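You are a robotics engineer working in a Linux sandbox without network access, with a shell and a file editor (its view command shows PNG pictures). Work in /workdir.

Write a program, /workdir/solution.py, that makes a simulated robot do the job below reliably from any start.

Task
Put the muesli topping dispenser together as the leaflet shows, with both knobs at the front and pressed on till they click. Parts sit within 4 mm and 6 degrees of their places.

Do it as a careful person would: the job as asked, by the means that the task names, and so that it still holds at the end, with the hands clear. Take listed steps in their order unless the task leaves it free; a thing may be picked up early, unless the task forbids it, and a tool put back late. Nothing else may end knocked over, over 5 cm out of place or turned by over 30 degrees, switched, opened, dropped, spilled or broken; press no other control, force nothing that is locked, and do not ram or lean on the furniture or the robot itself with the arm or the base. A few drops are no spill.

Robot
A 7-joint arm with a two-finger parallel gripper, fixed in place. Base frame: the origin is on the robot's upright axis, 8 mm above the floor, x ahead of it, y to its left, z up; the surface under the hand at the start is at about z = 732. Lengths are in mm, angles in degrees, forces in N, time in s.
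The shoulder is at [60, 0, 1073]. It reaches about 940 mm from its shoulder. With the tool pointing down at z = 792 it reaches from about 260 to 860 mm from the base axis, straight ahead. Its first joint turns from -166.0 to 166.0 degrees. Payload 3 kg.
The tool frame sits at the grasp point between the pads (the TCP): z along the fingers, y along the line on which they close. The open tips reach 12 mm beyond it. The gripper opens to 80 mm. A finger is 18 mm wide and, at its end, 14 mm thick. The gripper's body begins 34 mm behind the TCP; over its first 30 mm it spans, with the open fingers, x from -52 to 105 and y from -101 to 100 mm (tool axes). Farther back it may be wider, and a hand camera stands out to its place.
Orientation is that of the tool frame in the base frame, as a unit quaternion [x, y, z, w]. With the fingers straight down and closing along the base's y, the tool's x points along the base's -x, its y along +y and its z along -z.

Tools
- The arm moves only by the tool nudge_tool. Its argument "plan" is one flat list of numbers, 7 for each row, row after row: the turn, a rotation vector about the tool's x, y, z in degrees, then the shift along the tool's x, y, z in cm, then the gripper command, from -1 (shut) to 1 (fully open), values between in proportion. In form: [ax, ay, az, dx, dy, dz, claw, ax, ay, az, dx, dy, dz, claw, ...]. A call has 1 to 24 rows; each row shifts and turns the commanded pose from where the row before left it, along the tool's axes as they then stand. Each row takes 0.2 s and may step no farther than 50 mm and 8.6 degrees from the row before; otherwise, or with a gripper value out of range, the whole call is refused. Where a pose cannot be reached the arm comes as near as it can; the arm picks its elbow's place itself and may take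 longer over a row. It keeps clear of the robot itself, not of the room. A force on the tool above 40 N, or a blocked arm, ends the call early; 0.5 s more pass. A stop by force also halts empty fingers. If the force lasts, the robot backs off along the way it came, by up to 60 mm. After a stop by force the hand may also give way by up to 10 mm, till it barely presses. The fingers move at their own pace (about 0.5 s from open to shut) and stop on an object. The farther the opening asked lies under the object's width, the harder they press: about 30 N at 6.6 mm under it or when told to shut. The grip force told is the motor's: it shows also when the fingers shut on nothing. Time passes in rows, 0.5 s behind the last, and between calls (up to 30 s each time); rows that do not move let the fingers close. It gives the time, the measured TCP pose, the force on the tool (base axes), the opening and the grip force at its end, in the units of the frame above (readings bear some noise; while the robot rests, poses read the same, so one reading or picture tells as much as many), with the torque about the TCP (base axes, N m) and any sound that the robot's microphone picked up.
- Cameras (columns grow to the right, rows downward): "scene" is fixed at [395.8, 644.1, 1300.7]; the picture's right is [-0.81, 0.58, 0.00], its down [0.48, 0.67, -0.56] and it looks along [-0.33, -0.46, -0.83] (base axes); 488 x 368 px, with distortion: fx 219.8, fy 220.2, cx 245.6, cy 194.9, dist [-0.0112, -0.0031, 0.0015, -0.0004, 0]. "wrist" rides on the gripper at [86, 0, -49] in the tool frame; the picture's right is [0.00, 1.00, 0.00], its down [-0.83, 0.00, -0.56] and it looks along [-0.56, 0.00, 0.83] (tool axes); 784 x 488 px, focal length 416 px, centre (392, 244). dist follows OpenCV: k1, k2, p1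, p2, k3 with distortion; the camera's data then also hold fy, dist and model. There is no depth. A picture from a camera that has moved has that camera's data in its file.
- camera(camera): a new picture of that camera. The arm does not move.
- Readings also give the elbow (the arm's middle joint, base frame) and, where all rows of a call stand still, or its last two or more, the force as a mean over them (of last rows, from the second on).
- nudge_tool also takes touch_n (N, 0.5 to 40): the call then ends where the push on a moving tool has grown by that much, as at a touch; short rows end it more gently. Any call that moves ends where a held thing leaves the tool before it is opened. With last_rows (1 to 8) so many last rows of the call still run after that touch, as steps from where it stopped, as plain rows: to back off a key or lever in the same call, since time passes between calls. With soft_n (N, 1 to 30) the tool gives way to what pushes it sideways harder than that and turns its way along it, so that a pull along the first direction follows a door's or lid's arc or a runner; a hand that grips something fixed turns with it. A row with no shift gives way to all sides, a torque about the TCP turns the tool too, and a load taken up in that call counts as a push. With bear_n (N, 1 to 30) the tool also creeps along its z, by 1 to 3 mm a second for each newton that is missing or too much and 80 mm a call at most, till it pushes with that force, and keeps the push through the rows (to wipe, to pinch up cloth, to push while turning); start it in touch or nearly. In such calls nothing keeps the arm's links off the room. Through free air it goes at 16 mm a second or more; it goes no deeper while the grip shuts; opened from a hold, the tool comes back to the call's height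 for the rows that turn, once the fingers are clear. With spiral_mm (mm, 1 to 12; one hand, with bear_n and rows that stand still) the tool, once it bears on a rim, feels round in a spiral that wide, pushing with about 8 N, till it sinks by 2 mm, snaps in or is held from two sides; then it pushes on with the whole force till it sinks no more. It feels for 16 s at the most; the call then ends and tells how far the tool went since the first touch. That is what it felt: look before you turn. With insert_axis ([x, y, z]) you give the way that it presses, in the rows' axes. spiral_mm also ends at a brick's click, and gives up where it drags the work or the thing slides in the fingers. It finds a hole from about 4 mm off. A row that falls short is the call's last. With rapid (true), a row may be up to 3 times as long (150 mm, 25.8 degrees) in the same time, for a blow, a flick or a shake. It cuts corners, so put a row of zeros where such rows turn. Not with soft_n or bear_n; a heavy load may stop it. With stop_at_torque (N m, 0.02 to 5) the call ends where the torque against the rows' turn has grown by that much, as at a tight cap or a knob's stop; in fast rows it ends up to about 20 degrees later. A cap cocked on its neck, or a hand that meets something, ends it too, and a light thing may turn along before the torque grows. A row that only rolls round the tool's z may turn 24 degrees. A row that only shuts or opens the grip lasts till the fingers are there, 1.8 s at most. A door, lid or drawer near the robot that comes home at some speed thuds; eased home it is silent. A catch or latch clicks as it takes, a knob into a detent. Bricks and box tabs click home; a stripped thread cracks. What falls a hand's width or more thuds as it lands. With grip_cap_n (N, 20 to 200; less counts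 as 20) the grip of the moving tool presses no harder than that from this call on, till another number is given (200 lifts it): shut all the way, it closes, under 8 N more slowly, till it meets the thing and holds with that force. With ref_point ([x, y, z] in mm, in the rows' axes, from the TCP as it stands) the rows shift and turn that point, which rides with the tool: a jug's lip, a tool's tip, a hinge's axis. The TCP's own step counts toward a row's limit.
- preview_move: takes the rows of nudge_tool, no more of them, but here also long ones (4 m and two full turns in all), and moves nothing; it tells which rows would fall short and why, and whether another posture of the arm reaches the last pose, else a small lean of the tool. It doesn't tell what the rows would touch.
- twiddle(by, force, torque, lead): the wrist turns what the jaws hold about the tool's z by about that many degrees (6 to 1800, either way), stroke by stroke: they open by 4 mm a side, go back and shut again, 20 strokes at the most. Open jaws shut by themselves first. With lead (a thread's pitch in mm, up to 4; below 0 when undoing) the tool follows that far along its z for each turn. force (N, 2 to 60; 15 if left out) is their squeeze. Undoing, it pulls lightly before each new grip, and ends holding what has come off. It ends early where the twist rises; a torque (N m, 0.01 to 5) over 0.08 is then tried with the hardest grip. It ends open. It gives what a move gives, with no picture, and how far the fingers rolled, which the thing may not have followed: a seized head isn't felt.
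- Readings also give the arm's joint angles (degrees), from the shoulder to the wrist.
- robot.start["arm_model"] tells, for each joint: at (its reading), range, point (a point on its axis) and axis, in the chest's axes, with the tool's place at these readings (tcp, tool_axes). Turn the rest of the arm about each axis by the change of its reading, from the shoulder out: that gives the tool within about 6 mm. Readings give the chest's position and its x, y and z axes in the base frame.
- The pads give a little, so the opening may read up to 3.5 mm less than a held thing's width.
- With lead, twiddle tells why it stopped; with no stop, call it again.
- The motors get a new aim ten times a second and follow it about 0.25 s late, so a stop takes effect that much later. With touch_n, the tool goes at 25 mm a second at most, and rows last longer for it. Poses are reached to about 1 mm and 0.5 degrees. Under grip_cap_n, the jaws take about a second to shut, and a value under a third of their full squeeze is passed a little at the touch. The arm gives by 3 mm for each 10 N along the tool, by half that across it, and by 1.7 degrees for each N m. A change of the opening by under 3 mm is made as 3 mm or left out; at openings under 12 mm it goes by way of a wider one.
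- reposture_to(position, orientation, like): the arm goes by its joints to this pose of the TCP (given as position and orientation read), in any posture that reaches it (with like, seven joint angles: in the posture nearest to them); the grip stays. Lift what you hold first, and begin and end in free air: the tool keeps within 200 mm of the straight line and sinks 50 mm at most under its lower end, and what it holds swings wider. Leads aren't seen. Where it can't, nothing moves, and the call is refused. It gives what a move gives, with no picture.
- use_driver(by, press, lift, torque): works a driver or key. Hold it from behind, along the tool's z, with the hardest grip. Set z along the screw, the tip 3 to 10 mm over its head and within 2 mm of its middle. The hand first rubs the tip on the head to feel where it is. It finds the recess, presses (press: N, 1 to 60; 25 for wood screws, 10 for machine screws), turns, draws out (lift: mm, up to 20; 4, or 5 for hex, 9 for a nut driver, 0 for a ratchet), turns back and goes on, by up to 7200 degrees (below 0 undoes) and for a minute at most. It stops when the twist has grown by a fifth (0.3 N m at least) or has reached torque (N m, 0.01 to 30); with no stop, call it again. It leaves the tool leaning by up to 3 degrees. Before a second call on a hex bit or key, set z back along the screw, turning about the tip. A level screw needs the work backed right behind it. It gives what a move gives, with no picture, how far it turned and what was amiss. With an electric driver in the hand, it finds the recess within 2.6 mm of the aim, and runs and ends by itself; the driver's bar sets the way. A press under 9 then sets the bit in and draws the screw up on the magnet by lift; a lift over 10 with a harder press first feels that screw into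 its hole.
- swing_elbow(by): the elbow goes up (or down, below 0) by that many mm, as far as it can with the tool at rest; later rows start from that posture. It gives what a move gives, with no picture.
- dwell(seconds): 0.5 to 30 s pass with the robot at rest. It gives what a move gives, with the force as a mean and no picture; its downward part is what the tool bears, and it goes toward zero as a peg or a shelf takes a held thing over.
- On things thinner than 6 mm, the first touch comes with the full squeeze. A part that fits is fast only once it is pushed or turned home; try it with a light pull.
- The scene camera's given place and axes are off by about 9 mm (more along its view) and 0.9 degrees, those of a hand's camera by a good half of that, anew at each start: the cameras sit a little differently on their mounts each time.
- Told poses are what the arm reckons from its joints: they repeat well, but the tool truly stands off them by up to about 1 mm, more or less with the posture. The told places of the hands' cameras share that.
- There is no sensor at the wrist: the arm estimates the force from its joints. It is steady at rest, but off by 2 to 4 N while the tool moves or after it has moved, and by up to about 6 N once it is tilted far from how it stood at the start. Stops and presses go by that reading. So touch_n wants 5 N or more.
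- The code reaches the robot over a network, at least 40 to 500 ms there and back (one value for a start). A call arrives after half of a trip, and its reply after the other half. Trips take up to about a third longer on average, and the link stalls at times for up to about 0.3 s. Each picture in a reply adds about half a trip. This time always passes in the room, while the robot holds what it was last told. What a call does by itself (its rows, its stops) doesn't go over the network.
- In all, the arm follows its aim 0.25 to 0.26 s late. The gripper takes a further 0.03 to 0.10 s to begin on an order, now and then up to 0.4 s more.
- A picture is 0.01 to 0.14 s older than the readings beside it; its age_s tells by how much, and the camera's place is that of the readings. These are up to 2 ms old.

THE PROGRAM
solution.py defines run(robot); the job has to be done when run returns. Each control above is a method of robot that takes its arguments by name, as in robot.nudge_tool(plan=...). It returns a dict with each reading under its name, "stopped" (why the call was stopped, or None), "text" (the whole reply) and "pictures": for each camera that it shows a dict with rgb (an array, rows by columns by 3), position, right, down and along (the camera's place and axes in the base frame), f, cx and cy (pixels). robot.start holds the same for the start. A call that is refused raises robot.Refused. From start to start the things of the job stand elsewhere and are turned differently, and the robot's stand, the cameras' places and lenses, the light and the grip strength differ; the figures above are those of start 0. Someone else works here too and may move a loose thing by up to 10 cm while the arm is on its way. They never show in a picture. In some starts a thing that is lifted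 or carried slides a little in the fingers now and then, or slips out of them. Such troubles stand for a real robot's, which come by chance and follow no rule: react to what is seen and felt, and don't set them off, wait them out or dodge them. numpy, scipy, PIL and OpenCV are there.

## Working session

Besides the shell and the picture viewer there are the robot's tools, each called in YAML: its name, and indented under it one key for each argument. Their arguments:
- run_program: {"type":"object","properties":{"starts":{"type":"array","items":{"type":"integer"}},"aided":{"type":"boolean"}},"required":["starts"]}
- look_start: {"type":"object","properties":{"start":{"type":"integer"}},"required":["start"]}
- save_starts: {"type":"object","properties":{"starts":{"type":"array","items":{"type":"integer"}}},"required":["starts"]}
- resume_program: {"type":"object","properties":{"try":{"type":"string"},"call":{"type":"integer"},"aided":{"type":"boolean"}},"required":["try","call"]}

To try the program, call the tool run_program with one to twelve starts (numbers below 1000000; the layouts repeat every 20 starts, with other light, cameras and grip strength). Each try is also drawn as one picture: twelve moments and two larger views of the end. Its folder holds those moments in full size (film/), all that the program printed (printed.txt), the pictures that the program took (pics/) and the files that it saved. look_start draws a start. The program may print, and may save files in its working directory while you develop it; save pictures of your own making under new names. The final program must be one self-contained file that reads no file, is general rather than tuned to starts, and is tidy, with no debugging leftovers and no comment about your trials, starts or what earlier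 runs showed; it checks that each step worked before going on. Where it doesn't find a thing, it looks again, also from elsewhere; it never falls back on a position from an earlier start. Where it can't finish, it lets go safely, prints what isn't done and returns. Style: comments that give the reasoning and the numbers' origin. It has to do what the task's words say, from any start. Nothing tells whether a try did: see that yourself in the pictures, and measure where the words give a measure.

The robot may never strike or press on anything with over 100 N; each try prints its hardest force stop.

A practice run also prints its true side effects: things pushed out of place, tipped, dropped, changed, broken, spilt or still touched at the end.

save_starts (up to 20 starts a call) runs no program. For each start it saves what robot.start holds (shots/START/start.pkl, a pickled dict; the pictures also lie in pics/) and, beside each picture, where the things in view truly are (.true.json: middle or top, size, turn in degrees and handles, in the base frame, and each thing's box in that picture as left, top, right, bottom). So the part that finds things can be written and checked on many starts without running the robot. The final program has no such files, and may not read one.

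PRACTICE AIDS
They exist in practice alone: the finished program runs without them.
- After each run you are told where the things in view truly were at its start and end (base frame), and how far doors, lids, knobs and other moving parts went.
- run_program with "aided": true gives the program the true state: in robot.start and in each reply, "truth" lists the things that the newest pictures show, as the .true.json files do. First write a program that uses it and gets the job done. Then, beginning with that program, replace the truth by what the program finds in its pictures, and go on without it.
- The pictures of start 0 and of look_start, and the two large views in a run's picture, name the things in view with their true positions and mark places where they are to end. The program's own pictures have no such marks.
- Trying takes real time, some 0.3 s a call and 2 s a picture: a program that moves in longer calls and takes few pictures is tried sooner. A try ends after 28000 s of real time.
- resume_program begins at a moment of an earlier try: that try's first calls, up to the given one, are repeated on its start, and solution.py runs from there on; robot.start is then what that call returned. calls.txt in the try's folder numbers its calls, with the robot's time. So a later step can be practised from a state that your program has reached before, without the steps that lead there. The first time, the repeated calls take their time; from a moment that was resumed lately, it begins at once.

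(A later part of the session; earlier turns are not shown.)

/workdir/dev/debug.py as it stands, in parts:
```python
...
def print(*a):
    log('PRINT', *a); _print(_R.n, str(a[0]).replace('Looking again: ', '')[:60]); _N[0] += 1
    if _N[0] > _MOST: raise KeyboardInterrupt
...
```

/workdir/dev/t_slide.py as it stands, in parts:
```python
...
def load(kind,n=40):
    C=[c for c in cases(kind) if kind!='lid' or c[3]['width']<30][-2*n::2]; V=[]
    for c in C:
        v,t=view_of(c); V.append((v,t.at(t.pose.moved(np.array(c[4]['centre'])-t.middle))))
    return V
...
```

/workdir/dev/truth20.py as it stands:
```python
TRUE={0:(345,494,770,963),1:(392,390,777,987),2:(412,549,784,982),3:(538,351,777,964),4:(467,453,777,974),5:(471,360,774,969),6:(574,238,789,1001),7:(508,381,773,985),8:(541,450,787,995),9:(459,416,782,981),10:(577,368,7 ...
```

```bash
cd /workdir && cat src/10_geometry.py src/30_vision.py
```

```text
"""Assembles the muesli topping dispenser in the leaflet's order: chutes, wheels, knobs, hoppers, lids.

Stand and parts are found by fitting edge models to pictures of the hand camera. Each part is
measured again just before it is taken, in the fingers, and in its seat; it is lowered by touch,
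and a knob is pressed on until its click is heard. Whatever turns out otherwise than expected
raises a Setback, upon which the job surveys that place and plans anew from what it sees.

Lengths are in mm, angles in degrees, forces in N, all in the base frame unless told otherwise.
"""
import copy
import itertools

import cv2
import numpy as np
from scipy.ndimage import maximum_filter
from scipy.spatial.transform import Rotation

# ---------------------------------------------------------------- geometry

EX, EY, UP = np.eye(3)


def unit(v):
    v = np.asarray(v, float)
    return v / np.maximum(np.linalg.norm(v, axis=-1, keepdims=True), 1e-9)


def turn(rotvec):
    """Rotation matrix of a rotation vector in degrees."""
    return Rotation.from_rotvec(rotvec, degrees=True).as_matrix()


def rotvec_of(R):
    return Rotation.from_matrix(R).as_rotvec(degrees=True)


def apart(a, b):
    """The distance between points as seen from above."""
    return np.linalg.norm(np.asarray(a)[..., :2] - np.asarray(b)[..., :2], axis=-1)


def heading(v):
    return float(np.degrees(np.arctan2(v[1], v[0])))


def wrap(angle, period=360.0):
    return (angle + period / 2) % period - period / 2


def angle_between(a, b):
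    return float(np.degrees(np.arccos(np.clip(unit(a) @ unit(b), -1, 1))))


def spread_directions(count):
    """Unit vectors spread evenly over the sphere along a golden-angle spiral, from the top down."""
    z, angle = 1 - (2 * np.arange(count) + 1) / count, np.arange(count) * np.pi * (3 - 5 ** 0.5)
    return np.array([np.sqrt(1 - z ** 2) * np.cos(angle), np.sqrt(1 - z ** 2) * np.sin(angle), z]).T


class Pose:
    """A rigid transform. `a @ b` chains two, calling one maps points."""

    def __init__(self, p=(0, 0, 0), R=None):
        self.p = np.array(p, float)
        self.R = np.eye(3) if R is None else np.array(R, float)

    def __matmul__(self, other):
        return Pose(self.p + self.R @ other.p, self.R @ other.R)

    def __call__(self, points):
        return np.asarray(points, float) @ self.R.T + self.p

    def inv(self):
        return Pose(-self.p @ self.R, self.R.T)

    def moved(self, shift):
        return Pose(self.p + shift, self.R)

    def rolled(self, angle):
        """Turned about its own z."""
        return Pose(self.p, self.R @ turn(angle * UP))

    def gap(self, other):
        return float(np.linalg.norm(self.p - other.p))

    def angle_to(self, other):
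        return float(np.degrees(np.arccos(np.clip((np.sum(self.R * other.R) - 1) / 2, -1, 1))))


class Boxes:
    """Oriented boxes, one a row: centre, half sizes, axes."""

    def __init__(self, rows=()):
        self.rows = np.reshape(rows, (-1, 15)).astype(float)
        self.centres, self.halves = self.rows[:, :3], self.rows[:, 3:6]
        self.axes = self.rows[:, 6:].reshape(-1, 3, 3)

    def __add__(self, other):
        return Boxes(np.vstack([self.rows, other.rows]))

    def placed(self, pose, scale=1.0, grow=0.0):
        axes = (pose.R @ self.axes).reshape(-1, 9)
        return Boxes(np.hstack([pose(self.centres * scale), self.halves * scale + grow, axes]))

    def hide(self, points, eye):
        """Which points lie behind a box. Boxes count 0.4 mm smaller, so as not to hide their own edges."""
        start = (eye - self.centres)[:, None] @ self.axes
        ray = (points - eye) @ self.axes + 1e-9
        half = self.halves[:, None] - 0.4
        a, b = (-half - start) / ray, (half - start) / ray
        enter, leave = np.minimum(a, b).max(2), np.maximum(a, b).min(2)
        return np.any((enter < leave) & (enter < 1) & (leave > 0), axis=0)

    def span(self, direction):
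        """Least and greatest extent along a direction."""
        radii = (np.abs(direction @ self.axes) * self.halves).sum(1)
        return (self.centres @ direction - radii).min(), (self.centres @ direction + radii).max()

    def clearance(self, other):
        """The smallest gap to the other boxes, by the separating axis test; below 0 they overlap."""
        i, j = np.indices((len(self.rows), len(other.rows))).reshape(2, -1)
        A, B = self.axes[i].transpose(0, 2, 1), other.axes[j].transpose(0, 2, 1)
        tests = np.concatenate([A, B, unit(np.cross(A[:, :, None], B[:, None]).reshape(-1, 9, 3) + 1e-6)], 1)
        gaps = (np.abs(tests @ (self.centres[i] - other.centres[j])[..., None])
                - np.abs(tests @ self.axes[i]) @ self.halves[i, :, None]
                - np.abs(tests @ other.axes[j]) @ other.halves[j, :, None])
        return float(gaps.max(1).min(initial=1e3))


def box(x0, x1, y0, y1, z0, z1, yaw=0.0):
    low, high, R = np.array([x0, y0, z0]), np.array([x1, y1, z1]), turn(yaw * UP)
    return Boxes([*R @ (low + high) / 2, *np.abs(high - low) / 2, *R.ravel()])


def post(half, z0, z1):
    return box(-half, half, -half, half, z0, z1)


# ---------------------------------------------------------------- pictures

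# The hand camera's told place on the tool; its axes are the picture's right, down and along.
TOLD_MOUNT = Pose((86.4, 0.2, -48.4), turn(-34.25 * EY) @ turn(90 * UP))
# Pictures bear out 0.6 to 0.9 of the edges of a thing that is there, and up to 0.4 by chance.
FOUND, STILL_THERE, CHANCE, GONE = 0.55, 0.45, 0.4, 0.3
HEADINGS = 12  # level edges are sorted by their heading into this many classes


class View:
    """One picture of the hand camera, with its colour gradients."""

    def __init__(self, picture, tool, mount, blockers):
        self.tool, self.mount, self.camera = tool, mount, tool @ mount
        self.blockers = blockers.placed(tool, grow=2.0)  # the fingers and what they hold
        self.f = picture["f"]
        self.centre = np.array([picture["cx"], picture["cy"]]) - 0.5
        # In logarithms an edge is as strong in shadow as in light; the 40 keeps the grain of
        # the darkest areas from counting as edges.
        colour = cv2.GaussianBlur(np.log(np.asarray(picture["rgb"], np.float32) + 40), (0, 0), 0.6)
        self.size = np.array(colour.shape[1::-1])
        self.gx = cv2.Sobel(colour, -1, 1, 0, scale=1 / 8)
        self.gy = cv2.Sobel(colour, -1, 0, 1, scale=1 / 8)
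        red, green, blue = colour.transpose(2, 0, 1)  # the wheels' green is 30 % and more over their red and blue
        self.green = np.clip((green - np.maximum(red, blue)) / 0.12, 0, 1).astype(np.float16)
        # Most of a picture is plain surface, so the median gradient measures the grain.
        self.grain = max(0.003, float(np.median(np.linalg.norm(self.gx[::3, ::3], axis=2))))

    def project(self, points, camera=None):
        camera = camera or self.camera
        q = (points - camera.p) @ camera.R
        return q[..., :2] / np.maximum(q[..., 2:], 1.0) * self.f + self.centre

    def inside(self, uv, margin=3):
        return np.all((uv > margin) & (uv < self.size - 1 - margin), axis=-1)

    def strength(self, gradient):
        """0 for grain, 1 for a sure edge, however strong."""
        return gradient ** 2 / (gradient ** 2 + (3 * self.grain) ** 2)

    def visible(self, thing, others):
        """Which of a thing's edge samples this picture can show."""
        eye = self.camera.p
        points, directions = thing.outline(eye)
        end_on = np.abs((unit(points - eye) * directions).sum(1)) > 0.97
        hidden = (thing.solid + others + self.blockers).hide(points, eye)
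        return self.inside(self.project(points)) & ~end_on & ~hidden

    def edges_near(self, thing, which, reach, camera=None):
        """Looks across each edge sample, `reach` px to both sides.

        Returns the samples' pixels and normals, and the offsets and strengths of the edges met.
        """
        camera = camera or self.camera
        points, directions = thing.outline(camera.p, which)
        uv = self.project(points, camera)
        tangent = unit(self.project(points + directions, camera) - uv)
        normal = tangent[:, ::-1] * (1, -1)
        steps = np.arange(-reach - 1, reach + 2)
        line = uv[:, None] + steps[:, None] * normal[:, None]
        gx = gy = 0
        for side in (-1.5, 0, 1.5):  # averaging along the edge lifts faint ones out of the grain
            at = (line + side * tangent[:, None]).astype(np.float32)
            gx = gx + cv2.remap(self.gx, at, None, cv2.INTER_LINEAR) / 3
            gy = gy + cv2.remap(self.gy, at, None, cv2.INTER_LINEAR) / 3
        nx, ny = normal[:, :1, None], normal[:, 1:, None]
        across = np.linalg.norm(gx * nx + gy * ny, axis=2)
        along = np.linalg.norm(gx * ny - gy * nx, axis=2)[:, 1:-1]
        left, mid, right = across[:, :-2], across[:, 1:-1], across[:, 2:]
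        peak = (mid > left) & (mid >= right) & (along < 0.35 * mid)
        offset = steps[1:-1] + 0.5 * (right - left) / np.maximum(2 * mid - left - right, 1e-9) * peak
        return uv, normal, offset, peak * self.strength(mid)

    def features(self):
        """For each pixel and class of headings, 0 to 255: is there such an edge nearby, taken as level."""
        xx, xy, yy = (cv2.GaussianBlur(np.einsum("ijk,ijk->ij", a, b), (0, 0), 0.9)
                      for a, b in ((self.gx, self.gx), (self.gx, self.gy), (self.gy, self.gy)))
        strength = self.strength(np.sqrt(np.hypot(xx - yy, 2 * xy)))
        angle = np.arctan2(2 * xy, xx - yy) / 2
        nx, ny = np.cos(angle), np.sin(angle)
        v, u = np.indices(angle.shape, sparse=True)
        nz = -(nx * (u - self.centre[0]) + ny * (v - self.centre[1])) / self.f
        x, y = (a * nx + b * ny + c * nz for a, b, c in self.camera.R[:2])  # normal of the plane through eye and edge
        runs = np.round(np.degrees(np.arctan2(x, -y))).astype(int) % 180
        misfit = wrap(np.arange(180)[:, None] - np.arange(HEADINGS) * 180 / HEADINGS, 180)
        shares = (255 * np.exp(-(misfit / 15) ** 4)).astype(np.float32)
        edges = np.dstack([(share[runs] * strength).astype(np.uint8) for share in shares.T])
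        return cv2.blur(cv2.dilate(edges, np.ones((3, 3))), (3, 3))

    def novel_edges(self, known):
        """The features against their surroundings, so that print and grain count for nothing, less known things."""
        edges = cv2.blur(cv2.dilate(self.features(), np.ones((3, 3))), (5, 5))
        old, solids = np.zeros_like(edges), sum((thing.solid for thing in known), Boxes())
        for thing in known:
            points, directions = thing.outline(self.camera.p, self.visible(thing, solids))
            u, v = np.rint(self.project(points)).astype(int).T
            old[v, u, heading_class(points - self.camera.p, directions)] = 1
        return (edges.astype(np.int16) - cv2.blur(edges, (31, 31))) * (cv2.dilate(old, np.ones((11, 11))) == 0)


def support(thing, views, others=Boxes()):
    """The share of a thing's visible edges that the pictures bear out, and how many samples that rests on."""
    found = [np.zeros(0)]
    for view in views:
        which = view.visible(thing, others)
        if which.any():
            offset, strength = view.edges_near(thing, which, 4)[2:]
            tolerance = 0.8 + thing.shape.edges[which, 7:] * view.f / np.linalg.norm(thing.middle - view.camera.p)
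            found.append((strength * np.exp(-0.5 * (offset / tolerance) ** 2)).max(1))
    found = np.concatenate(found)
    return float(found.sum() / (len(found) + 2)), len(found)


def evidence(thing, views, others):
    """The length of edge borne out beyond chance. Of two look-alikes this favours the one that explains more."""
    share, count = support(thing, views, others)
    return (share - CHANCE) * count * thing.shape.spacing


def greenness(wheel, views, others):
    """How green the pictures are where the wheel's paddles should be, 0 to 1; NaN if those are hidden."""
    grid = itertools.product((-8, 0, 8), (-8, 0, 8), np.linspace(PADDLES[0] + 5, PADDLES[1] - 5, 6))
    points, green = wheel.pose(np.array(list(grid)) * wheel.scale), []
    for view in views:
        uv = view.project(points)
        hidden = (others.placed(Pose(), grow=1.5) + view.blockers).hide(points, view.camera.p)
        u, v = np.rint(uv[view.inside(uv) & ~hidden]).astype(int).T
        green.extend(view.green[v, u])
    return float(np.mean(green)) if len(green) >= 8 else np.nan


def fit(thing, views, others, shift=(0, 0, 0), tilt=(0, 0, 0), size=0.0, mount=(0, 0), frame=None):
    """Moves a thing's edges onto those in the pictures.

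    shift (mm), tilt (degrees) along and about the axes of `frame`, size (a share) and mount (mm,
    degrees of the camera on the tool) tell how unsure each is; 0 holds it fixed.
    Returns the fitted thing and the correction of the camera's mount, in the tool frame.
    """
    frame = frame or Pose(thing.middle)
    spread = np.array([*shift, *tilt, size, *np.repeat(mount, 3)], float)
    basis = np.diag(spread)[spread > 0]
    local = frame.inv() @ thing.pose

    def state(x):
        d = x @ basis
        pose = frame @ Pose(d[:3], turn(d[3:6])) @ local
        return Thing(thing.kind, pose, thing.scale * (1 + d[6])), Pose(d[7:10], turn(d[10:]))

    def measure(x, reach):
        """The edges near the samples, and by how many px each unknown moves the samples across them."""
        (now, *varied), errors = zip(*[state(x + dx) for dx in 0.01 * np.eye(len(x) + 1, len(x), -1)])
        rows = [(np.zeros((1, len(x))), *np.zeros((2, 1, 2 * reach + 1)))]
        for view in views:
            which = view.visible(now, others)
            if which.any():
                camera, *cameras = [view.tool @ error @ view.mount for error in errors]
                uv, normal, offset, strength = view.edges_near(now, which, reach, camera)
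                moved = np.array([view.project(t.outline(c.p, which)[0], c) for t, c in zip(varied, cameras)])
                rows.append((((moved - uv) * normal).sum(2).T / 0.01, offset, strength))
        return [np.vstack(column) for column in zip(*rows)]

    # Parallel edges make many false minima, so two rounds of random search come first.
    x, rng = np.zeros(len(basis)), np.random.default_rng(0)
    doubt = np.linalg.norm(measure(x, 1)[0], axis=1).mean()  # in px
    for width in (1.0, 0.35):
        reach, blur = int(np.clip(3 * width * doubt, 6, 70)), max(1.2, 0.2 * width * doubt)
        J, _, strength = measure(x, reach)
        J, strength = J[::1 + len(J) // 250], strength[::1 + len(J) // 250]
        steps = np.arange(2 * reach + 1)
        near = (strength[:, None] * np.exp(-0.5 * ((steps[:, None] - steps) / blur) ** 2)).max(2)
        near[:, [0, -1]] = 0
        trials = rng.normal(0, width, (2500, len(x))) * np.linspace(0, 2, 2500)[:, None] ** 0.5
        index = np.clip(np.rint(trials @ J.T).astype(int) + reach, 0, 2 * reach)
        scores = near[np.arange(len(J)), index].mean(1) - 0.004 * ((x + trials) ** 2).sum(1)
        x = x + trials[scores.argmax()]
    for tolerances in ((3.0, 2.2, 1.6), (1.6, 1.2, 1.0, 1.0)):
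        J, offset, strength = measure(x, 6)
        dx, rows = np.zeros(len(x)), np.arange(len(J))
        for tolerance in tolerances:
            weights = strength * np.exp(-0.5 * ((offset - (J @ dx)[:, None]) / tolerance) ** 2)
            best = weights.argmax(1)
            weighted = J.T * weights[rows, best] / tolerance ** 2
            dx = np.linalg.solve(weighted @ J + np.eye(len(x)), weighted @ offset[rows, best] - x)
        x = x + dx
    return state(x)


def tumble(thing, views, others):
    """The best fit among the attitudes near a guess: end for end, on its next side, or leaning on something."""
    body = Pose(thing.shape.hull.centres[0] * thing.scale)
    leans = np.random.default_rng(0).normal(0, 9, (10, 3))
    best = (evidence(thing, views, others), thing)
    for rotvec in (*leans[:5], 180 * EX, 180 * EY, 90 * UP, *leans[5:], 180 * EX, 0 * UP):
        guess = thing.at(best[1].pose @ body @ Pose(R=turn(rotvec)) @ body.inv())
        for width in (3, 1.5):
            guess = fit(guess, views, others, [width] * 3, [1.5 * width] * 3)[0]
        best = max(best, (evidence(guess, views, others), guess), key=lambda pair: pair[0])
    return best[1]


def fit_in_hand(held, view, others, downs):
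    """Measures a held part. Its pose and `downs`, the ways it may have slid, are in the tool frame.

    The pads fix all but a slide along their faces and a turn about their closing line. Parallel
    edges make false matches, so the fit starts from many guesses. A move has to pay for itself by
    a better match, the more so if it isn't downwards or few edges show.
    """
    roll = {"wheel": 3, "lid": 1}.get(held.kind, 0.3)
    unmoved = held.at(view.tool @ held.pose)
    shown = support(unmoved, [view], others)[1]
    if shown < 20:  # too little of it is in the picture
        return unmoved

    def attempt(shift, pitch, mm, degrees, spin=0):
        guess = held.at(view.tool @ Pose(shift, turn(pitch * EY)) @ held.pose.rolled(spin))
        part = fit(guess, [view], others, (mm, 0.4, mm), (0.3, degrees, roll), frame=view.tool)[0]
        move = view.tool.inv()(part.middle) - held.middle
        astray = min(np.linalg.norm(move - max(0, move @ down) * down) for down in downs)
        price = np.minimum((np.linalg.norm(move), astray), 3) @ (0.014, 0.02) * max(1, 80 / shown)
        return support(part, [view], others)[0] - price, part

    tries = [attempt(0 * UP, 0, 0.4, 0.6), attempt(0 * UP, 0, 1.2, 3)]
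    tries += [attempt(depth * down, 0, 0.8, 3) for down in downs for depth in (1.5, 3, 4.5, 6, 7.5)]
    if max(score for score, _ in tries) < 0.68:
        tries += [attempt(depth * down, 0, 2, 4) for down in downs for depth in range(10, 40, 4)]
        spins = (0, 15, -15, 30) if held.kind == "wheel" else (0,)  # only a shaft can roll between the pads
        tries += [attempt((x, 0, z), pitch, 2, 5, spin)
                  for x, z, pitch, spin in itertools.product((-5, 0, 5), (0, 5), range(-36, 37, 12), spins)]
    return max(tries, key=lambda pair: pair[0])[1]


def heading_class(rays, directions):
    """The class of the level edges that look the same, along these rays, as edges with these directions."""
    level = directions[..., :2] * rays[:, 2:] - rays[:, :2] * directions[..., 2:]
    return np.rint(np.arctan2(level[:, 1], level[:, 0]) * (HEADINGS / np.pi)).astype(np.int8) % HEADINGS


class Space:
    """The pictures' features laid into a block of cells: a layer for each direction of an edge, and one for green.

    Only what is truly in a cell shows there in all pictures. A thing's match at all places at once
    is then a sum of shifted layers, which is quick enough to try every attitude.
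    """

    CELL = 4.0
    DIRECTIONS = spread_directions(120)[:60]

    def __init__(self, views, centre, reach, bottom, top, known=()):
        self.views, self.corner = views, np.array([centre[0] - reach, centre[1] - reach, bottom])
        self.shape = (np.array([top - bottom, 2 * reach, 2 * reach]) // self.CELL).astype(int)
        self.strides = np.array([1, self.shape[2], self.shape[2] ** 2])
        self.eye = np.mean([view.camera.p for view in views], axis=0) - (*centre[:2], bottom)  # from the centre
        weight = 2 * len(views) + 1  # so that a cell's sum fits into a byte
        novelties = [(view.novel_edges(known).ravel() // weight).astype(np.int8) for view in views]
        self.layers = np.zeros((len(self.DIRECTIONS) + 1, self.shape.prod()), np.int8)
        for (view, novel), level in itertools.product(zip(views, novelties), range(self.shape[0])):
            cells = level * self.strides[2] + np.arange(self.strides[2])
            cells = cells[view.inside(view.project(self.place(cells)))]
            pixels = np.rint(view.project(self.place(cells))).astype(int) @ (1, view.size[0])
            rays = (self.place(cells) - view.camera.p).astype(np.float32)
            for layer, direction in zip(self.layers, self.DIRECTIONS.astype(np.float32)):
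                layer[cells] += novel[pixels * HEADINGS + heading_class(rays, direction)]
            self.layers[-1, cells] += (255 / weight * view.green.ravel()[pixels]).astype(np.int8)

    def place(self, cells):
        return self.corner + self.CELL * np.transpose(np.unravel_index(cells, self.shape)[::-1])

    def match(self, model):
        """For each cell: how well 60 of the model's edge samples are borne out, with its middle shifted there."""
        points, directions = model.outline(self.eye)
        shown = np.flatnonzero((np.abs(directions @ unit(self.eye)) < 0.95) & ~model.solid.hide(points, self.eye))
        shown = shown[np.linspace(0, len(shown) - 1, 60).astype(int)]
        samples = list(zip(points[shown], np.abs(directions[shown] @ self.DIRECTIONS.T).argmax(1)))
        if model.kind == "wheel":
            samples += [(model.point(0, 0, z), -1) for z in np.linspace(PADDLES[0] + 6, PADDLES[1] - 6, 7)]
        n = self.shape.prod()
        score = np.zeros(n, np.int16)
        first = int(max(0, -model.solid.span(UP)[0] - 4) / self.CELL) * self.strides[2]  # not under the table
        for point, layer in samples:
            shift = int(np.rint(point / self.CELL) @ self.strides)
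            start, end = max(first, -shift), n - max(0, shift)
            score[start:end] += self.layers[layer, start + shift:end + shift]
        return score

    def candidates(self, kind, scale, fallen=False):
        """Things of that kind, upright or in any attitude, the likeliest first."""
        model = Thing(kind, Pose(), scale)
        best, best_pose = np.zeros((2, self.shape.prod()), np.int16)
        period = model.shape.period
        step = 3 if kind in ("stand", "rest") else 10  # degrees; half a step moves the outer edges by a cell
        leans = [unit(np.cross(up, UP)) * angle_between(up, UP)  # 400 of these are 10 degrees apart
                 for up in spread_directions(400) if fallen and heading(up) % 360 < period]
        poses = [Pose(R=turn(yaw * UP) @ turn(lean)) @ Pose(-model.middle)
                 for lean in (0 * UP, *leans) for yaw in range(0, 360 if lean.any() else period, step)]
        for index, pose in enumerate(poses):
            score = self.match(model.at(pose))
            best_pose[score > best] = index
            np.maximum(best, score, out=best)
        peaks = np.flatnonzero((best == maximum_filter(best.reshape(self.shape), 5).ravel()) & (best > 0))
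        for cell in peaks[np.argsort(-best[peaks])[:300]]:
            yield model.at(poses[best_pose[cell]].moved(self.place(cell)))
```

```bash
cd /workdir && cat dev/t_recal.py dev/g2.py dev/brief.sh dev/debug.py; python3 - <<'E'
import pickle,glob,numpy as np
for f in sorted(glob.glob('shots/*/start.pkl'),key=lambda s:int(s.split('/')[1])):
    d=pickle.load(open(f,'rb'))
    p=np.array(d['position'])
    print(f.split('/')[1],int(f.split('/')[1])%20,np.round(p),round(np.degrees(np.arctan2(p[1],p[0]-60))),d['joint angles'])
E
```

```text
exec(open('/workdir/dev/g2.py').read()); exec(open('/workdir/dev/truth20.py').read())
import os,re
def case(d):
    M=json.load(open(d+'/meta.json')); k=[i for i,m in enumerate(M) if 'things' in m][0]; ns=[m['n'] for m in M[k-4:k]]
    fs=sorted(glob.glob(d+'/pics/*_wrist.png'),key=lambda f:int(f.split('/')[-1].split('_')[0]))[1:]
    V=[]
    for i in list(range(k-4,k+6)):
        x=M[i]; p=loadpic(fs[i]); v=View(p,Pose(x['p'],x['R']),Pose(*M[k-1]['mount']),fingers(x['width'])); v.rgb=p['rgb']; V.append(v)
    t=M[k]['things'][0]; st=Thing('stand',Pose(t[1],t[2]),t[3]); return V,st,Pose(*M[k]['mount'])
def report(d,st):
    t=TRUE[int(d.split('start')[1])%20]; return np.array([*(st.middle-t[:3]),100*(st.scale/((t[3]-t[2])/201)-1)])
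def setm(V,m):
    for v in V: v.mount=m; v.camera=v.tool@m
if __name__=='__main__':
  for d in sum((sorted(glob.glob('/workdir/runs/'+a)) for a in sys.argv[1:]),[]):
    V,st,m=case(d); V=V[:4]; setm(V,m); print(os.path.basename(d))
    for it in range(4):
        print('  ',report(d,st),rotvec_of(m.R@TOLD_MOUNT.R.T),['%.2f/%d'%support(st,[v]) for v in V])
        st,e=fit(st,V,Boxes(),(1,1,3),(0,0,.3),.01,(.1,.5)); m=e@m; setm(V,m)
import sys,json,glob,time
from PIL import Image
for f in ('10_geometry','20_shape','30_vision'): exec(compile(open(f'/workdir/src/{f}.py').read(),f'/workdir/src/{f}.py','exec'))
np.set_printoptions(suppress=True,precision=2,linewidth=200)
RUNS=[21,23,26,30,33,34,35,4]
KIND={'dispenser stand':'stand','cream chute':'chute','green paddle wheel':'wheel','black knob':'knob','clear hopper':'hopper','hopper lid':'lid','wheel rest':'rest'}
def loadpic(f):
    d=json.load(open(f[:-4]+'.json')); d['rgb']=np.array(Image.open(f).convert('RGB')); return d
def mkview(f,width=80,err=Pose()):
    p=loadpic(f); told=Pose(p['position'],Rotation.from_matrix(np.array([p['right'],p['down'],p['along']]).T).as_matrix())
    v=View(p,told@TOLD_MOUNT.inv(),TOLD_MOUNT@err,fingers(width)); v.rgb=p['rgb']; v.file=f; return v
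def loadrun(n,cal=True):
    d=json.load(open(f'/workdir/dev/calb{n}.json')); err=Pose([d['c0'],d['c1'],d['c2']],turn([d['c3'],d['c4'],d['c5']])) if cal else Pose()
    m=json.load(open(f'/workdir/runs/015_start{n}/meta.json')); fs=sorted(glob.glob(f'/workdir/runs/015_start{n}/pics/*_wrist.png'))
    m=[dict(tag='start',width=80,truth=m[0]['truth'])]+m; out=[]
    for f,x in zip(fs,m):
        v=mkview(f,x['width'],err); v.tag=x['tag']; v.truth=x['truth']; out.append(v)
    return out,Thing('stand',Pose((d['x'],d['y'],d['z']+.5)).rolled(d['yaw']),d['s']),err
def draw(items,out,cols=3,size=(520,390),crop=True):
    """items: (view, things, others)"""
    M=Image.new('RGB',(size[0]*cols,size[1]*((len(items)+cols-1)//cols)))
    for i,(v,things,others) in enumerate(items):
        U=[np.zeros((0,2))];W=[np.zeros(0)]
        for t in things:
            w=v.visible(t,sum([o.solid for o in things if o is not t],others))
            if w.any():
                uv,_,off,st=v.edges_near(t,w,4); U.append(uv); W.append((st*np.exp(-.5*(off/1.3)**2)).max(1))
        uv=np.vstack(U); w=np.concatenate(W)
        lo,hi=(uv.min(0)-25,uv.max(0)+25) if crop and len(uv) else (np.zeros(2),v.size); k=min(np.array(size)/(hi-lo)); c=(lo+hi)/2
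        T=np.array([[k,0,size[0]/2-k*c[0]],[0,k,size[1]/2-k*c[1]]]); im=cv2.warpAffine((255*(v.rgb/255.)**.7).astype(np.uint8),T,size,flags=cv2.INTER_CUBIC)
        for p,ww in zip(uv@T[:,:2].T+T[:,2],w): cv2.circle(im,tuple(np.round(p).astype(int).tolist()),1,(0,90,255) if ww>.4 else (255,0,0),-1)
        M.paste(Image.fromarray(im),(i%cols*size[0],i//cols*size[1]))
    M.save(out)
def logged(run,ns=None):
    """views of a harness run by call number: {n: (view, things, meta)}"""
    run=glob.glob(f'/workdir/runs/{run}')[0]; m=json.load(open(run+'/meta.json')); fs=sorted(glob.glob(run+'/pics/*_wrist.png'),key=lambda f:int(f.split('/')[-1].split('_')[0]))[1:]; out={}
    assert len(fs)>=len(m),(len(fs),len(m))
    for f,x in zip(fs,m):
        if 'mount' in x and (ns is None or x['n'] in ns):
            p=loadpic(f); v=View(p,Pose(x['p'],x['R']),Pose(*x['mount']),fingers(x['width'])); v.rgb=p['rgb']; v.file=f
            out[x['n']]=(v,[Thing(k,Pose(p,R),s) for k,p,R,s in x.get('things',[])],x)
    return out
#!/bin/bash
# brief.sh RUN [from to]
for d in /workdir/runs/$1; do echo "== $(basename $d)"; grep -E "feel|INSTALL|PRINT|LOSE|PICK|SETD|found|HEARD|SURVEY|STOP|REFUSED|Error|missing" $d/log.txt | grep -v "REACH n: row 1 \[\|missing {}\|PRINT.*\(forced\|slipped\|stopped in\)\|SURVEY" | awk -v a=${2:-45} -v b=${3:-9999} '$1>=a && $1<=b' | cut -c1-110 | awk '/feel/{printf " [%s]", $4; next} /INSTALL/{printf " I%s", $1; next} /HEARD/{printf " %s", $3; next} /STOP.*as much as/{printf " touch"; next} /PICK/{split($3,k,"@"); match($0,/cost [0-9.]+/); printf " | %s %s%s", $1, k[1], substr($0,RSTART+4,RLENGTH-4); next} {printf "\n%s", $0}'; echo; done


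# ================= development harness (never part of the final file)
import json, traceback
np.set_printoptions(suppress=True, precision=1, linewidth=220)
_LOG = []
_J = [None]
_KIND = {'dispenser stand': 'stand', 'cream chute': 'chute', 'green paddle wheel': 'wheel', 'black knob': 'knob', 'clear hopper': 'hopper', 'hopper lid': 'lid', 'wheel rest': 'rest'}
def log(*a):
    with open('log.txt', 'a') as f: f.write('%3d ' % _R.n + ' '.join(('%.2f' % x) if isinstance(x, float) else str(x) for x in a) + '\n')
class _Rob:
    n = 0; truth = []; meta = []
    def __getattr__(self, k):
        v = getattr(self.r, k)
        if k in ('start', 'Refused'): return v
        def f(**kw):
            try: o = v(**kw)
            except self.r.Refused as e: log('REFUSED', k, str(e)[:150]); raise
            self.n += 1
            if self.n > 1100: raise KeyboardInterrupt
            if k == 'camera':
                self.truth = o.get('truth') or []; self.meta.append(dict(n=self.n, truth=self.truth, p=_J[0].arm.pose.p.tolist(), R=_J[0].arm.pose.R.tolist(), width=_J[0].arm.width))
            if o.get('stopped'): log('STOP', k, o['stopped'], np.array(o['wrist_force']))
            for l in o.get('text', '').split('\n'):
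                if 'out of reach' in l: log('STOP REACH', l[45:300], np.array(o['joint angles']), np.array(o['position']))
            if o.get('heard'): log('HEARD', o['heard'])
            if k == 'nudge_tool' and getattr(_J[0], 'pressing', None) is not None:
                S = _J[0].scene.stand.pose; log('   press', S.inv()(o['position']), (np.array(o['wrist_force']) - _J[0].pressing) @ S.R, o['width'])
            return o
        return f
_R = _Rob()
def _err(t):
    c = [t.middle - x['centre'] for x in _R.truth if _KIND.get(x['name']) == t.kind]
    return min(c, key=np.linalg.norm) if c else ''
def _loc(t):
    sc = _J[0].scene
    return '%s@%s t%.0f y%.0f' % (t.kind, sc.stand.pose.inv()(t.middle) if t is not sc.stand else t.middle, angle_between(t.pose.R[:, 2], UP), heading(t.pose.R[:, 0]))
def _wrap(cls, name, pre=None, post=None):
    f = getattr(cls, name)
    def g(self, *a, **k):
        x = pre(self, *a, **k) if pre else None
        r = f(self, *a, **k)
        if post: post(self, r, x, *a, **k)
        return r
    setattr(cls, name, g)
def _follow(self, r, before, t, views, older=()):
    if r != r: return
    s = support(t, views, self.solids(but=t))
    log('    follow', r >= STILL_THERE, _loc(t), '%.2f/%d' % s, 'moved %.1f' % np.linalg.norm(t.middle - before), 'err', _err(t))
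_wrap(Scene, 'follow', lambda s, t, *v: t.middle, _follow)
_wrap(Scene, 'lose', lambda s, t: log('LOSE', _loc(t), 'err', _err(t)))
def _search(s, r, before, views, *a):
    for t in s.things():
        if t not in before: log('  found', 'loose' if t in s.loose else 'SEATED', _loc(t), '%.2f/%d' % support(t, views, s.solids(but=t)), 'err', _err(t))
    log('  missing', {k: s.missing(k) for k in KIT if s.missing(k)}, 'bare', len(s.bare))
_wrap(Scene, 'search', lambda s, *a: s.things(), _search)
_sw = greenness
def greenness(t, v, o):
    r = _sw(t, v, o)
    if r == r: log('    green', r >= STILL_THERE, _loc(t), float(r), 'err', _err(t))
    return r
def _held(self, r, x, view):
    h = self.scene.held; t = h.at(view.tool @ h.pose); b = view.blockers; view.blockers = Boxes(b.rows[:6]); s = support(t, [view], self.scene.solids()); view.blockers = b
    d = h.pose @ self.grasp.grip
    log('    held', h.kind, d.p, rotvec_of(d.R), '%.2f/%d' % s, 'w', self.arm.width, 'err', _err(t))
_wrap(Job, 'measure_held', None, _held)
def _look(self, view, x):
    m = _R.meta[-1]; m['mount'] = [self.mount.p.tolist(), self.mount.R.tolist()]; sc = self.scene
    if sc: m['things'] = [[t.kind, t.pose.p.tolist(), t.pose.R.tolist(), t.scale] for t in sc.things() + ([sc.held.at(view.tool @ sc.held.pose)] if sc.held else [])]; m['held'] = bool(sc.held)
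_wrap(Job, 'look', None, _look)
_wrap(Job, 'pick', lambda s, t, g: log('PICK', _loc(t), 'cost %.1f' % g.cost, g.pose.p, 'tilt %.0f' % angle_between((t.pose @ g.pose).R[:, 2], -UP), 'wy %.0f' % s.arm.kin.wrist_yaw(t.pose @ g.pose)))
_wrap(Job, 'install', lambda s, st: log('INSTALL', st))
_wrap(Job, 'set_down', lambda s, *a: log('SETDOWN'))
_wrap(Job, 'survey', lambda s, c, **k: log('SURVEY', s.scene.stand.pose.inv()(c)))
_wrap(Job, 'feel_to', lambda s, *a, **k: s.arm.force, lambda s, r, f, g, **k: log('  feel short', r, s.arm.pose.p - g.p, 'F', s.arm.force - f))
_wrap(Job, 'measure_stand', None, lambda s, r, *a: log('STAND', r, s.scene and _loc(s.scene.stand), s.scene and '%.3f' % s.scene.stand.scale, s.mount.p - TOLD_MOUNT.p))
_wrap(Job, 'press_knob', lambda s, *a: setattr(s, 'pressing', s.arm.force), lambda s, *a: setattr(s, 'pressing', None))
def _fore(s, *a):
    k = s.arm.kin; q = k.elbow_up(s.arm.pose)
    if q is not None: log('  forearm', '%.0f' % k.forearm(s.arm.joints).clearance(s.scene.hulls()), 'planned %.0f' % k.forearm(q).clearance(s.scene.hulls()), s.arm.joints - q)
_wrap(Job, 'lift', _fore)
def _lev(s, *a):
    k = s.arm.kin; P, A = (x[0] for x in k.forward(s.arm.joints)[2:]); I = s.scene.stand.pose.inv()
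    log('  level', s.arm.joints, 'margin %.0f' % k.margin(s.arm.joints), 'alpha %.0f' % angle_between(A[5], -UP), 'clr %.0f' % (k.forearm(s.arm.joints).span(UP)[0] - s.scene.table))
_wrap(Job, 'let_go', lambda s: _lev(s) if is_level(s.arm.pose) else None)
_wrap(Planner, 'level_way', None, lambda s, r, *a: log('  level way', len(r)))
_wrap(Arm, 'close_on', None, lambda s, r, x, w: log('  closed', s.width, 'of', float(w)))
_wrap(Arm, 'reposture', None, lambda s, *a: log('  reposture', s.joints))
_run, _print = run, print
_N = [0]
def print(*a):
    log('PRINT', *a); _print(_R.n, str(a[0]).replace('Looking again: ', '')[:60]); _N[0] += 1
    if _N[0] > _MOST: raise KeyboardInterrupt
_MOST = 16
def run(robot):
    _R.r = robot
    _wrap(Job, '__init__', lambda s, r: _J.__setitem__(0, s))
    try: _run(_R)
    except KeyboardInterrupt: _print('CUT')
    except Exception: log(traceback.format_exc()); _print(traceback.format_exc()[-600:])
    json.dump(_R.meta, open('meta.json', 'w'))
0 0 [ 269.  381. 1053.] 61 [61.1, -18.4, 0.2, 141.2, 0.0, 57.2, 61.3]
1 1 [ 154.  375. 1000.] 76 [74.6, -22.6, 1.5, 153.5, 0.8, 49.2, 75.5]
2 2 [ -76.  378. 1045.] 110 [95.0, -24.4, 14.2, 147.2, 6.9, 56.8, 104.1]
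3 3 [ 191.  346. 1037.] 69 [69.3, -29.3, 0.0, 153.1, 0.0, 56.2, 69.3]
4 4 [ 395.  112. 1065.] 19 [22.4, -34.9, -3.6, 152.8, -2.3, 62.1, 20.5]
5 5 [ 381.  133. 1069.] 23 [55.2, -41.7, -29.8, 152.5, -21.1, 66.7, 40.7]
6 6 [ 226.  391. 1062.] 67 [65.9, -20.7, 1.1, 142.1, 0.4, 58.6, 66.5]
7 7 [ 182.  412. 1062.] 73 [72.2, -19.7, 1.2, 141.0, 0.5, 58.7, 73.0]
8 8 [ 415.  343. 1086.] 44 [43.9, -9.8, 0.1, 127.5, 0.0, 62.3, 44.0]
9 9 [ -77.  403. 1008.] 109 [83.5, -17.9, 25.1, 146.1, 9.7, 50.5, 101.3]
10 10 [  23.  481. 1075.] 94 [49.5, -15.3, 42.4, 130.4, 11.7, 61.6, 85.3]
11 11 [ -83.  478. 1114.] 107 [46.3, -18.5, 55.2, 123.2, 16.3, 68.5, 93.8]
12 12 [ 365.  149. 1094.] 26 [24.1, -39.1, 1.7, 151.3, 1.1, 67.8, 25.0]
13 13 [ 186.  350. 1057.] 70 [70.1, -30.4, 0.1, 150.9, 0.1, 59.5, 70.2]
14 14 [-160.  445. 1008.] 116 [91.0, -4.7, 25.1, 133.5, 2.6, 50.7, 114.4]
15 15 [ 285.  475. 1068.] 65 [63.5, -3.4, 1.1, 123.0, 0.1, 60.4, 64.6]
16 16 [  56.  370. 1010.] 91 [74.6, -28.1, 16.3, 155.4, 9.7, 52.0, 83.1]
17 17 [ 372.  287. 1058.] 43 [41.7, -20.5, 0.9, 142.3, 0.4, 58.2, 42.3]
18 18 [-183.  494. 1039.] 116 [118.7, 2.4, -2.6, 120.5, 0.2, 57.0, 116.1]
19 19 [ 231.  482. 1080.] 71 [69.2, -6.5, 1.3, 124.8, 0.2, 61.6, 70.4]
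22051 11 [-172.  373. 1117.] 122 [55.2, -40.6, 55.1, 131.7, 33.2, 76.9, 94.1]
500000 0 [ 106.  450. 1062.] 84 [73.4, -16.1, 10.3, 137.3, 3.4, 58.4, 81.6]
500001 1 [-106.  440. 1066.] 111 [81.6, -14.4, 27.7, 133.5, 7.7, 59.6, 104.6]
500002 2 [ 115.  497. 1029.] 84 [76.1, -5.4, 7.5, 131.4, 0.8, 53.9, 83.1]
500003 3 [ 364.  321. 1013.] 47 [47.4, -13.8, -0.9, 143.2, -0.3, 50.6, 46.7]
500004 4 [ 411.  110. 1056.] 17 [16.5, -31.2, 0.9, 151.6, 0.6, 59.6, 17.0]
500005 5 [ 394.  118. 1021.] 19 [26.3, -31.6, -7.0, 157.1, -4.5, 54.3, 23.0]
500006 6 [ 312.  406. 1105.] 58 [58.0, -13.4, 0.2, 128.4, 0.0, 65.0, 58.1]
500007 7 [ 417.  300. 1090.] 40 [38.3, -14.7, 1.6, 132.0, 0.5, 62.7, 39.6]
500008 8 [  50.  543. 1084.] 91 [89.3, -1.3, 1.7, 118.3, 0.1, 63.0, 91.0]
500009 9 [ 470.  121. 1032.] 16 [15.6, -18.0, 0.7, 144.1, 0.3, 54.0, 16.3]
500010 10 [ 134.  382. 1071.] 79 [78.8, -27.9, 0.3, 146.7, 0.2, 61.2, 78.9]
500011 11 [ -65.  418. 1072.] 107 [72.6, -22.7, 31.8, 138.7, 13.4, 61.6, 95.9]
500012 12 [ 369.  422. 1076.] 54 [53.1, -4.5, 0.7, 123.1, 0.1, 61.3, 53.9]
500013 13 [ 416.  -45. 1074.] -7 [-6.5, -34.1, -0.7, 150.9, -0.5, 63.2, -6.8]
500014 14 [ -34.  474. 1023.] 101 [36.0, -17.0, 63.2, 134.3, 18.6, 55.0, 87.3]
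500015 15 [ 495.   37. 1039.] 5 [4.1, -17.0, 0.7, 142.1, 0.3, 54.9, 4.7]
500016 16 [   5.  426. 1068.] 97 [59.3, -24.8, 35.4, 140.0, 16.1, 61.6, 84.5]
500017 17 [  47.  373. 1034.] 92 [67.5, -31.0, 23.9, 152.5, 14.3, 57.1, 80.5]
500018 18 [ 353.  332. 1062.] 49 [48.4, -17.3, 0.2, 138.8, -0.1, 58.5, 48.5]
```

```bash
cd /workdir && head -12 runs/050_start22051/log.txt | cut -c1-500; head -12 runs/050_start22051/calls.txt | cut -c1-300; ls runs/050_start22051 runs/050_start22051/film; python3 - <<'E'
import pickle,numpy as np
for s in (22051,11,14,18,2,500001):
    d=pickle.load(open(f'shots/{s}/start.pkl','rb'))
    print(s,d['pictures']['scene']['position'],d['elbow'],d['position'])
print(d['arm_model'])
E
```

```text
  1 STOP REACH n: row 5 (row 5: the arm would meet the robot's body; short by 25.0 mm and 1.0 degrees) [  2.9 -92.2  55.3 127.8  68.8 118.2  44.9] [ -57.3  418.7 1109.1]
  1 PRINT Looking again: out of reach.
  3 STOP REACH n: row 2 (row 2: the arm would meet the robot's body; short by 8.0 mm and 0.0 degrees) [ -4.8 -98.1  52.9 127.7  72.2 123.7  38.1] [ -29.2  424.9 1106.5]
  3 PRINT Looking again: out of reach.
  5 STOP REACH n: row 2 (row 2: the arm would meet the robot's body; short by 39.0 mm and 2.0 degrees) [ -4.8 -98.1  52.9 127.8  72.1 123.6  38.1] [ -28.8  424.7 1106.6]
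  5 PRINT Looking again: out of reach.
  7 STOP REACH n: row 2 (row 2: the arm would meet the robot's body; short by 39.0 mm and 2.0 degrees) [ -4.8 -98.1  52.9 127.8  72.1 123.6  38.1] [ -28.8  424.7 1106.6]
  7 PRINT Looking again: out of reach.
  9 STOP REACH n: row 2 (row 2: the arm would meet the robot's body; short by 39.0 mm and 2.0 degrees) [ -4.8 -98.1  52.9 127.8  72.1 123.6  38.1] [ -28.8  424.7 1106.6]
  9 PRINT Looking again: out of reach.
 11 STOP REACH n: row 2 (row 2: the arm would meet the robot's body; short by 39.0 mm and 2.0 degrees) [ -4.8 -98.1  52.9 127.8  72.1 123.6  38.1] [ -28.8  424.7 1106.6]
 11 PRINT Looking again: out of reach.
1 3.2 s nudge_tool
2 4.8 s dwell
3 6.1 s nudge_tool
4 7.7 s dwell
5 8.7 s nudge_tool
6 10.2 s dwell
7 11.2 s nudge_tool
8 12.8 s dwell
9 13.8 s nudge_tool
10 15.4 s dwell
11 16.6 s nudge_tool
12 18.2 s dwell
runs/050_start22051:
calls.txt
film
film.png
log.txt
meta.json
pics
printed.txt
solution.py

runs/050_start22051/film:
00_0s.png
01_6s.png
02_11s.png
03_11s.png
04_17s.png
05_22s.png
06_27s.png
07_32s.png
08_37s.png
09_37s.png
10_42s.png
11_45s.png
22051 [ 218.2  642.6 1471.5] [-91.8, -100.9, 1343.9] [-172.2, 372.6, 1117.0]
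11 [ 217.6  647.3 1476.2] [-26.9, 6.0, 1388.0] [-83.2, 478.1, 1113.5]
14 [ 218.5  648.8 1472.5] [24.1, 48.0, 1394.0] [-160.3, 445.0, 1008.2]
18 [ 217.5  649.3 1474.4] [17.0, 86.0, 1385.2] [-183.1, 494.5, 1038.7]
2 [  53.   644.9 1474.4] [45.0, -59.0, 1394.0] [-75.6, 378.3, 1044.7]
500001 [ 397.   644.4 1467.3] [21.0, -2.0, 1397.0] [-106.0, 440.3, 1066.3]
{'at': [81.62, -14.42, 27.69, 133.48, 7.68, 59.61, 104.64], 'range': [[-164.0, 164.0], [-99.0, 99.0], [-164.0, 164.0], [6.0, 174.0], [-164.0, 164.0], [-33.0, 179.0], [-209.0, 119.0]], 'point': [[60.0, 0.0, 0.0], [60.0, 0.0, 0.0], [48.5, -77.9, 306.0], [20.9, -2.3, 324.2], [-84.0, 355.3, 200.3], [-84.0, 355.3, 200.3], [-106.2, 440.4, 93.2]], 'axis': [[0.0, 0.0, 1.0], [-0.9893, 0.1457, 0.0], [-0.0363, -0.2464, 0.9685], [-0.9416, -0.3163, -0.1157], [-0.218, 0.8343, -0.5064], [-0.9674, -0.2531, -0.0005], [0.0006, -0.0004, -1.0]], 'slides': [False, False, False, False, False, False, False], 'tcp': [-106.1, 440.4, -6.8], 'tool_axes': [[-1.0, -0.0004, -0.0006], [-0.0004, 1.0, -0.0004], [0.0006, -0.0004, -1.0]]}
```

```bash
cd /workdir && cat dev/truth20.py | head -30; for d in runs/050_* runs/049_*; do echo $(basename $d) $(grep -m1 STAND $d/log.txt); done
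```

```text
TRUE={0:(345,494,770,963),1:(392,390,777,987),2:(412,549,784,982),3:(538,351,777,964),4:(467,453,777,974),5:(471,360,774,969),6:(574,238,789,1001),7:(508,381,773,985),8:(541,450,787,995),9:(459,416,782,981),10:(577,368,775,967),11:(325,605,787,983),12:(475,337,774,989),13:(519,8,770,961),14:(392,498,783,985),15:(642,305,785,993),16:(497,517,785,971),17:(490,300,785,997),18:(332,441,786,974),19:(501,309,782,990)}
050_start21050 50 STAND True stand@[576.4 366.8 776.7] t0 y-47 0.952 [ 1.8 -7.7 -6.7]
050_start22051
050_start23052 50 STAND True stand@[474.2 336.4 774.4] t0 y-50 1.065 [-2.1 -0.9 -0.9]
050_start24053 50 STAND True stand@[519. 8. 770.] t0 y-95 0.952 [0.5 2.2 0.8]
050_start25054 52 STAND True stand@[391.6 498.2 783.6] t0 y-41 1.005 [ 1.9 -8.5 2.2]
050_start26055 50 STAND True stand@[642. 304.7 783.8] t0 y-57 1.056 [-2.7 -4.7 9.9]
050_start27056 50 STAND True stand@[496.5 517.2 784.6] t0 y-35 0.929 [-0.2 -2.8 -2.6]
050_start28057 50 STAND True stand@[490.3 299.6 786. ] t0 y-53 1.052 [ 2.7 2.5 -2.7]
050_start29058 50 STAND True stand@[331.5 440.7 786.8] t0 y-35 0.937 [ 6.6 -4. -8.9]
050_start30059 50 STAND True stand@[500.2 308.1 783. ] t0 y-59 1.035 [ 2.2 -5. 2. ]
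049_start11040 44 STAND True stand@[345. 493.2 770.5] t0 y-36 0.961 [ 0.6 -0.7 0.4]
049_start12041 42 STAND True stand@[391.4 389.6 777.1] t0 y-47 1.050 [ 4.5 0.1 -3.4]
049_start13042 18 STAND False None None [ 4.5 -1.5 -8. ]
049_start14043 44 STAND True stand@[537.6 350.3 776.6] t0 y-50 0.936 [ 5.7 -1.4 2.5]
049_start15044 44 STAND True stand@[466.1 451.9 776.7] t0 y-42 0.980 [ 1.5 -0.9 -8.1]
049_start16045 46 STAND True stand@[470.2 359. 773.9] t0 y-41 0.974 [ 5.7 -2. -11.6]
049_start17046 44 STAND True stand@[573.5 237.5 789.6] t0 y-59 1.054 [ 0.3 2.5 -1. ]
049_start18047 42 STAND True stand@[506.4 380.8 776.8] t0 y-57 1.042 [-1.5 -3.8 -4.1]
049_start19048 42 STAND True stand@[540.9 450.3 786.5] t0 y-55 1.040 [ 3.6 0.2 -3.4]
049_start20049 42 STAND True stand@[458.9 416.2 781.8] t0 y-38 0.994 [-0. -2.6 3.3]
```

View /workdir/runs/050_start22051/film.png

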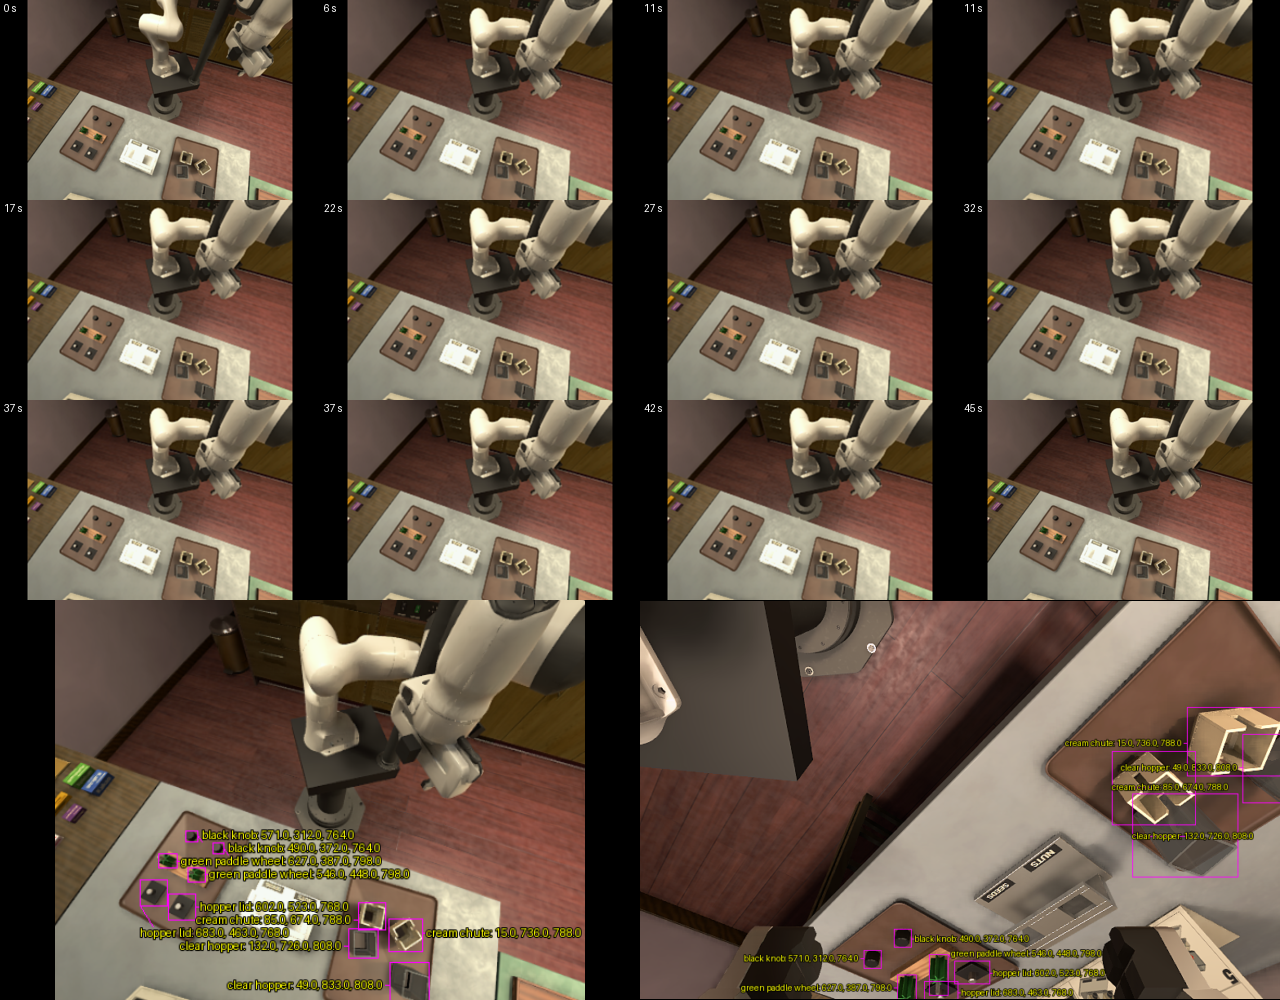

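```bash
cd /workdir && python3 - <<'E'
from PIL import Image
fs=['shots/22051','shots/11','shots/14','shots/18','shots/2','shots/500001']
import pickle
M=Image.new('RGB',(488*3,368*2))
for i,f in enumerate(fs):
    d=pickle.load(open(f+'/start.pkl','rb')); M.paste(Image.fromarray(d['pictures']['scene']['rgb']).resize((488,368)),(i%3*488,i//3*368))
M.save('/tmp/a.png')
E
```

```text
(no output)
```

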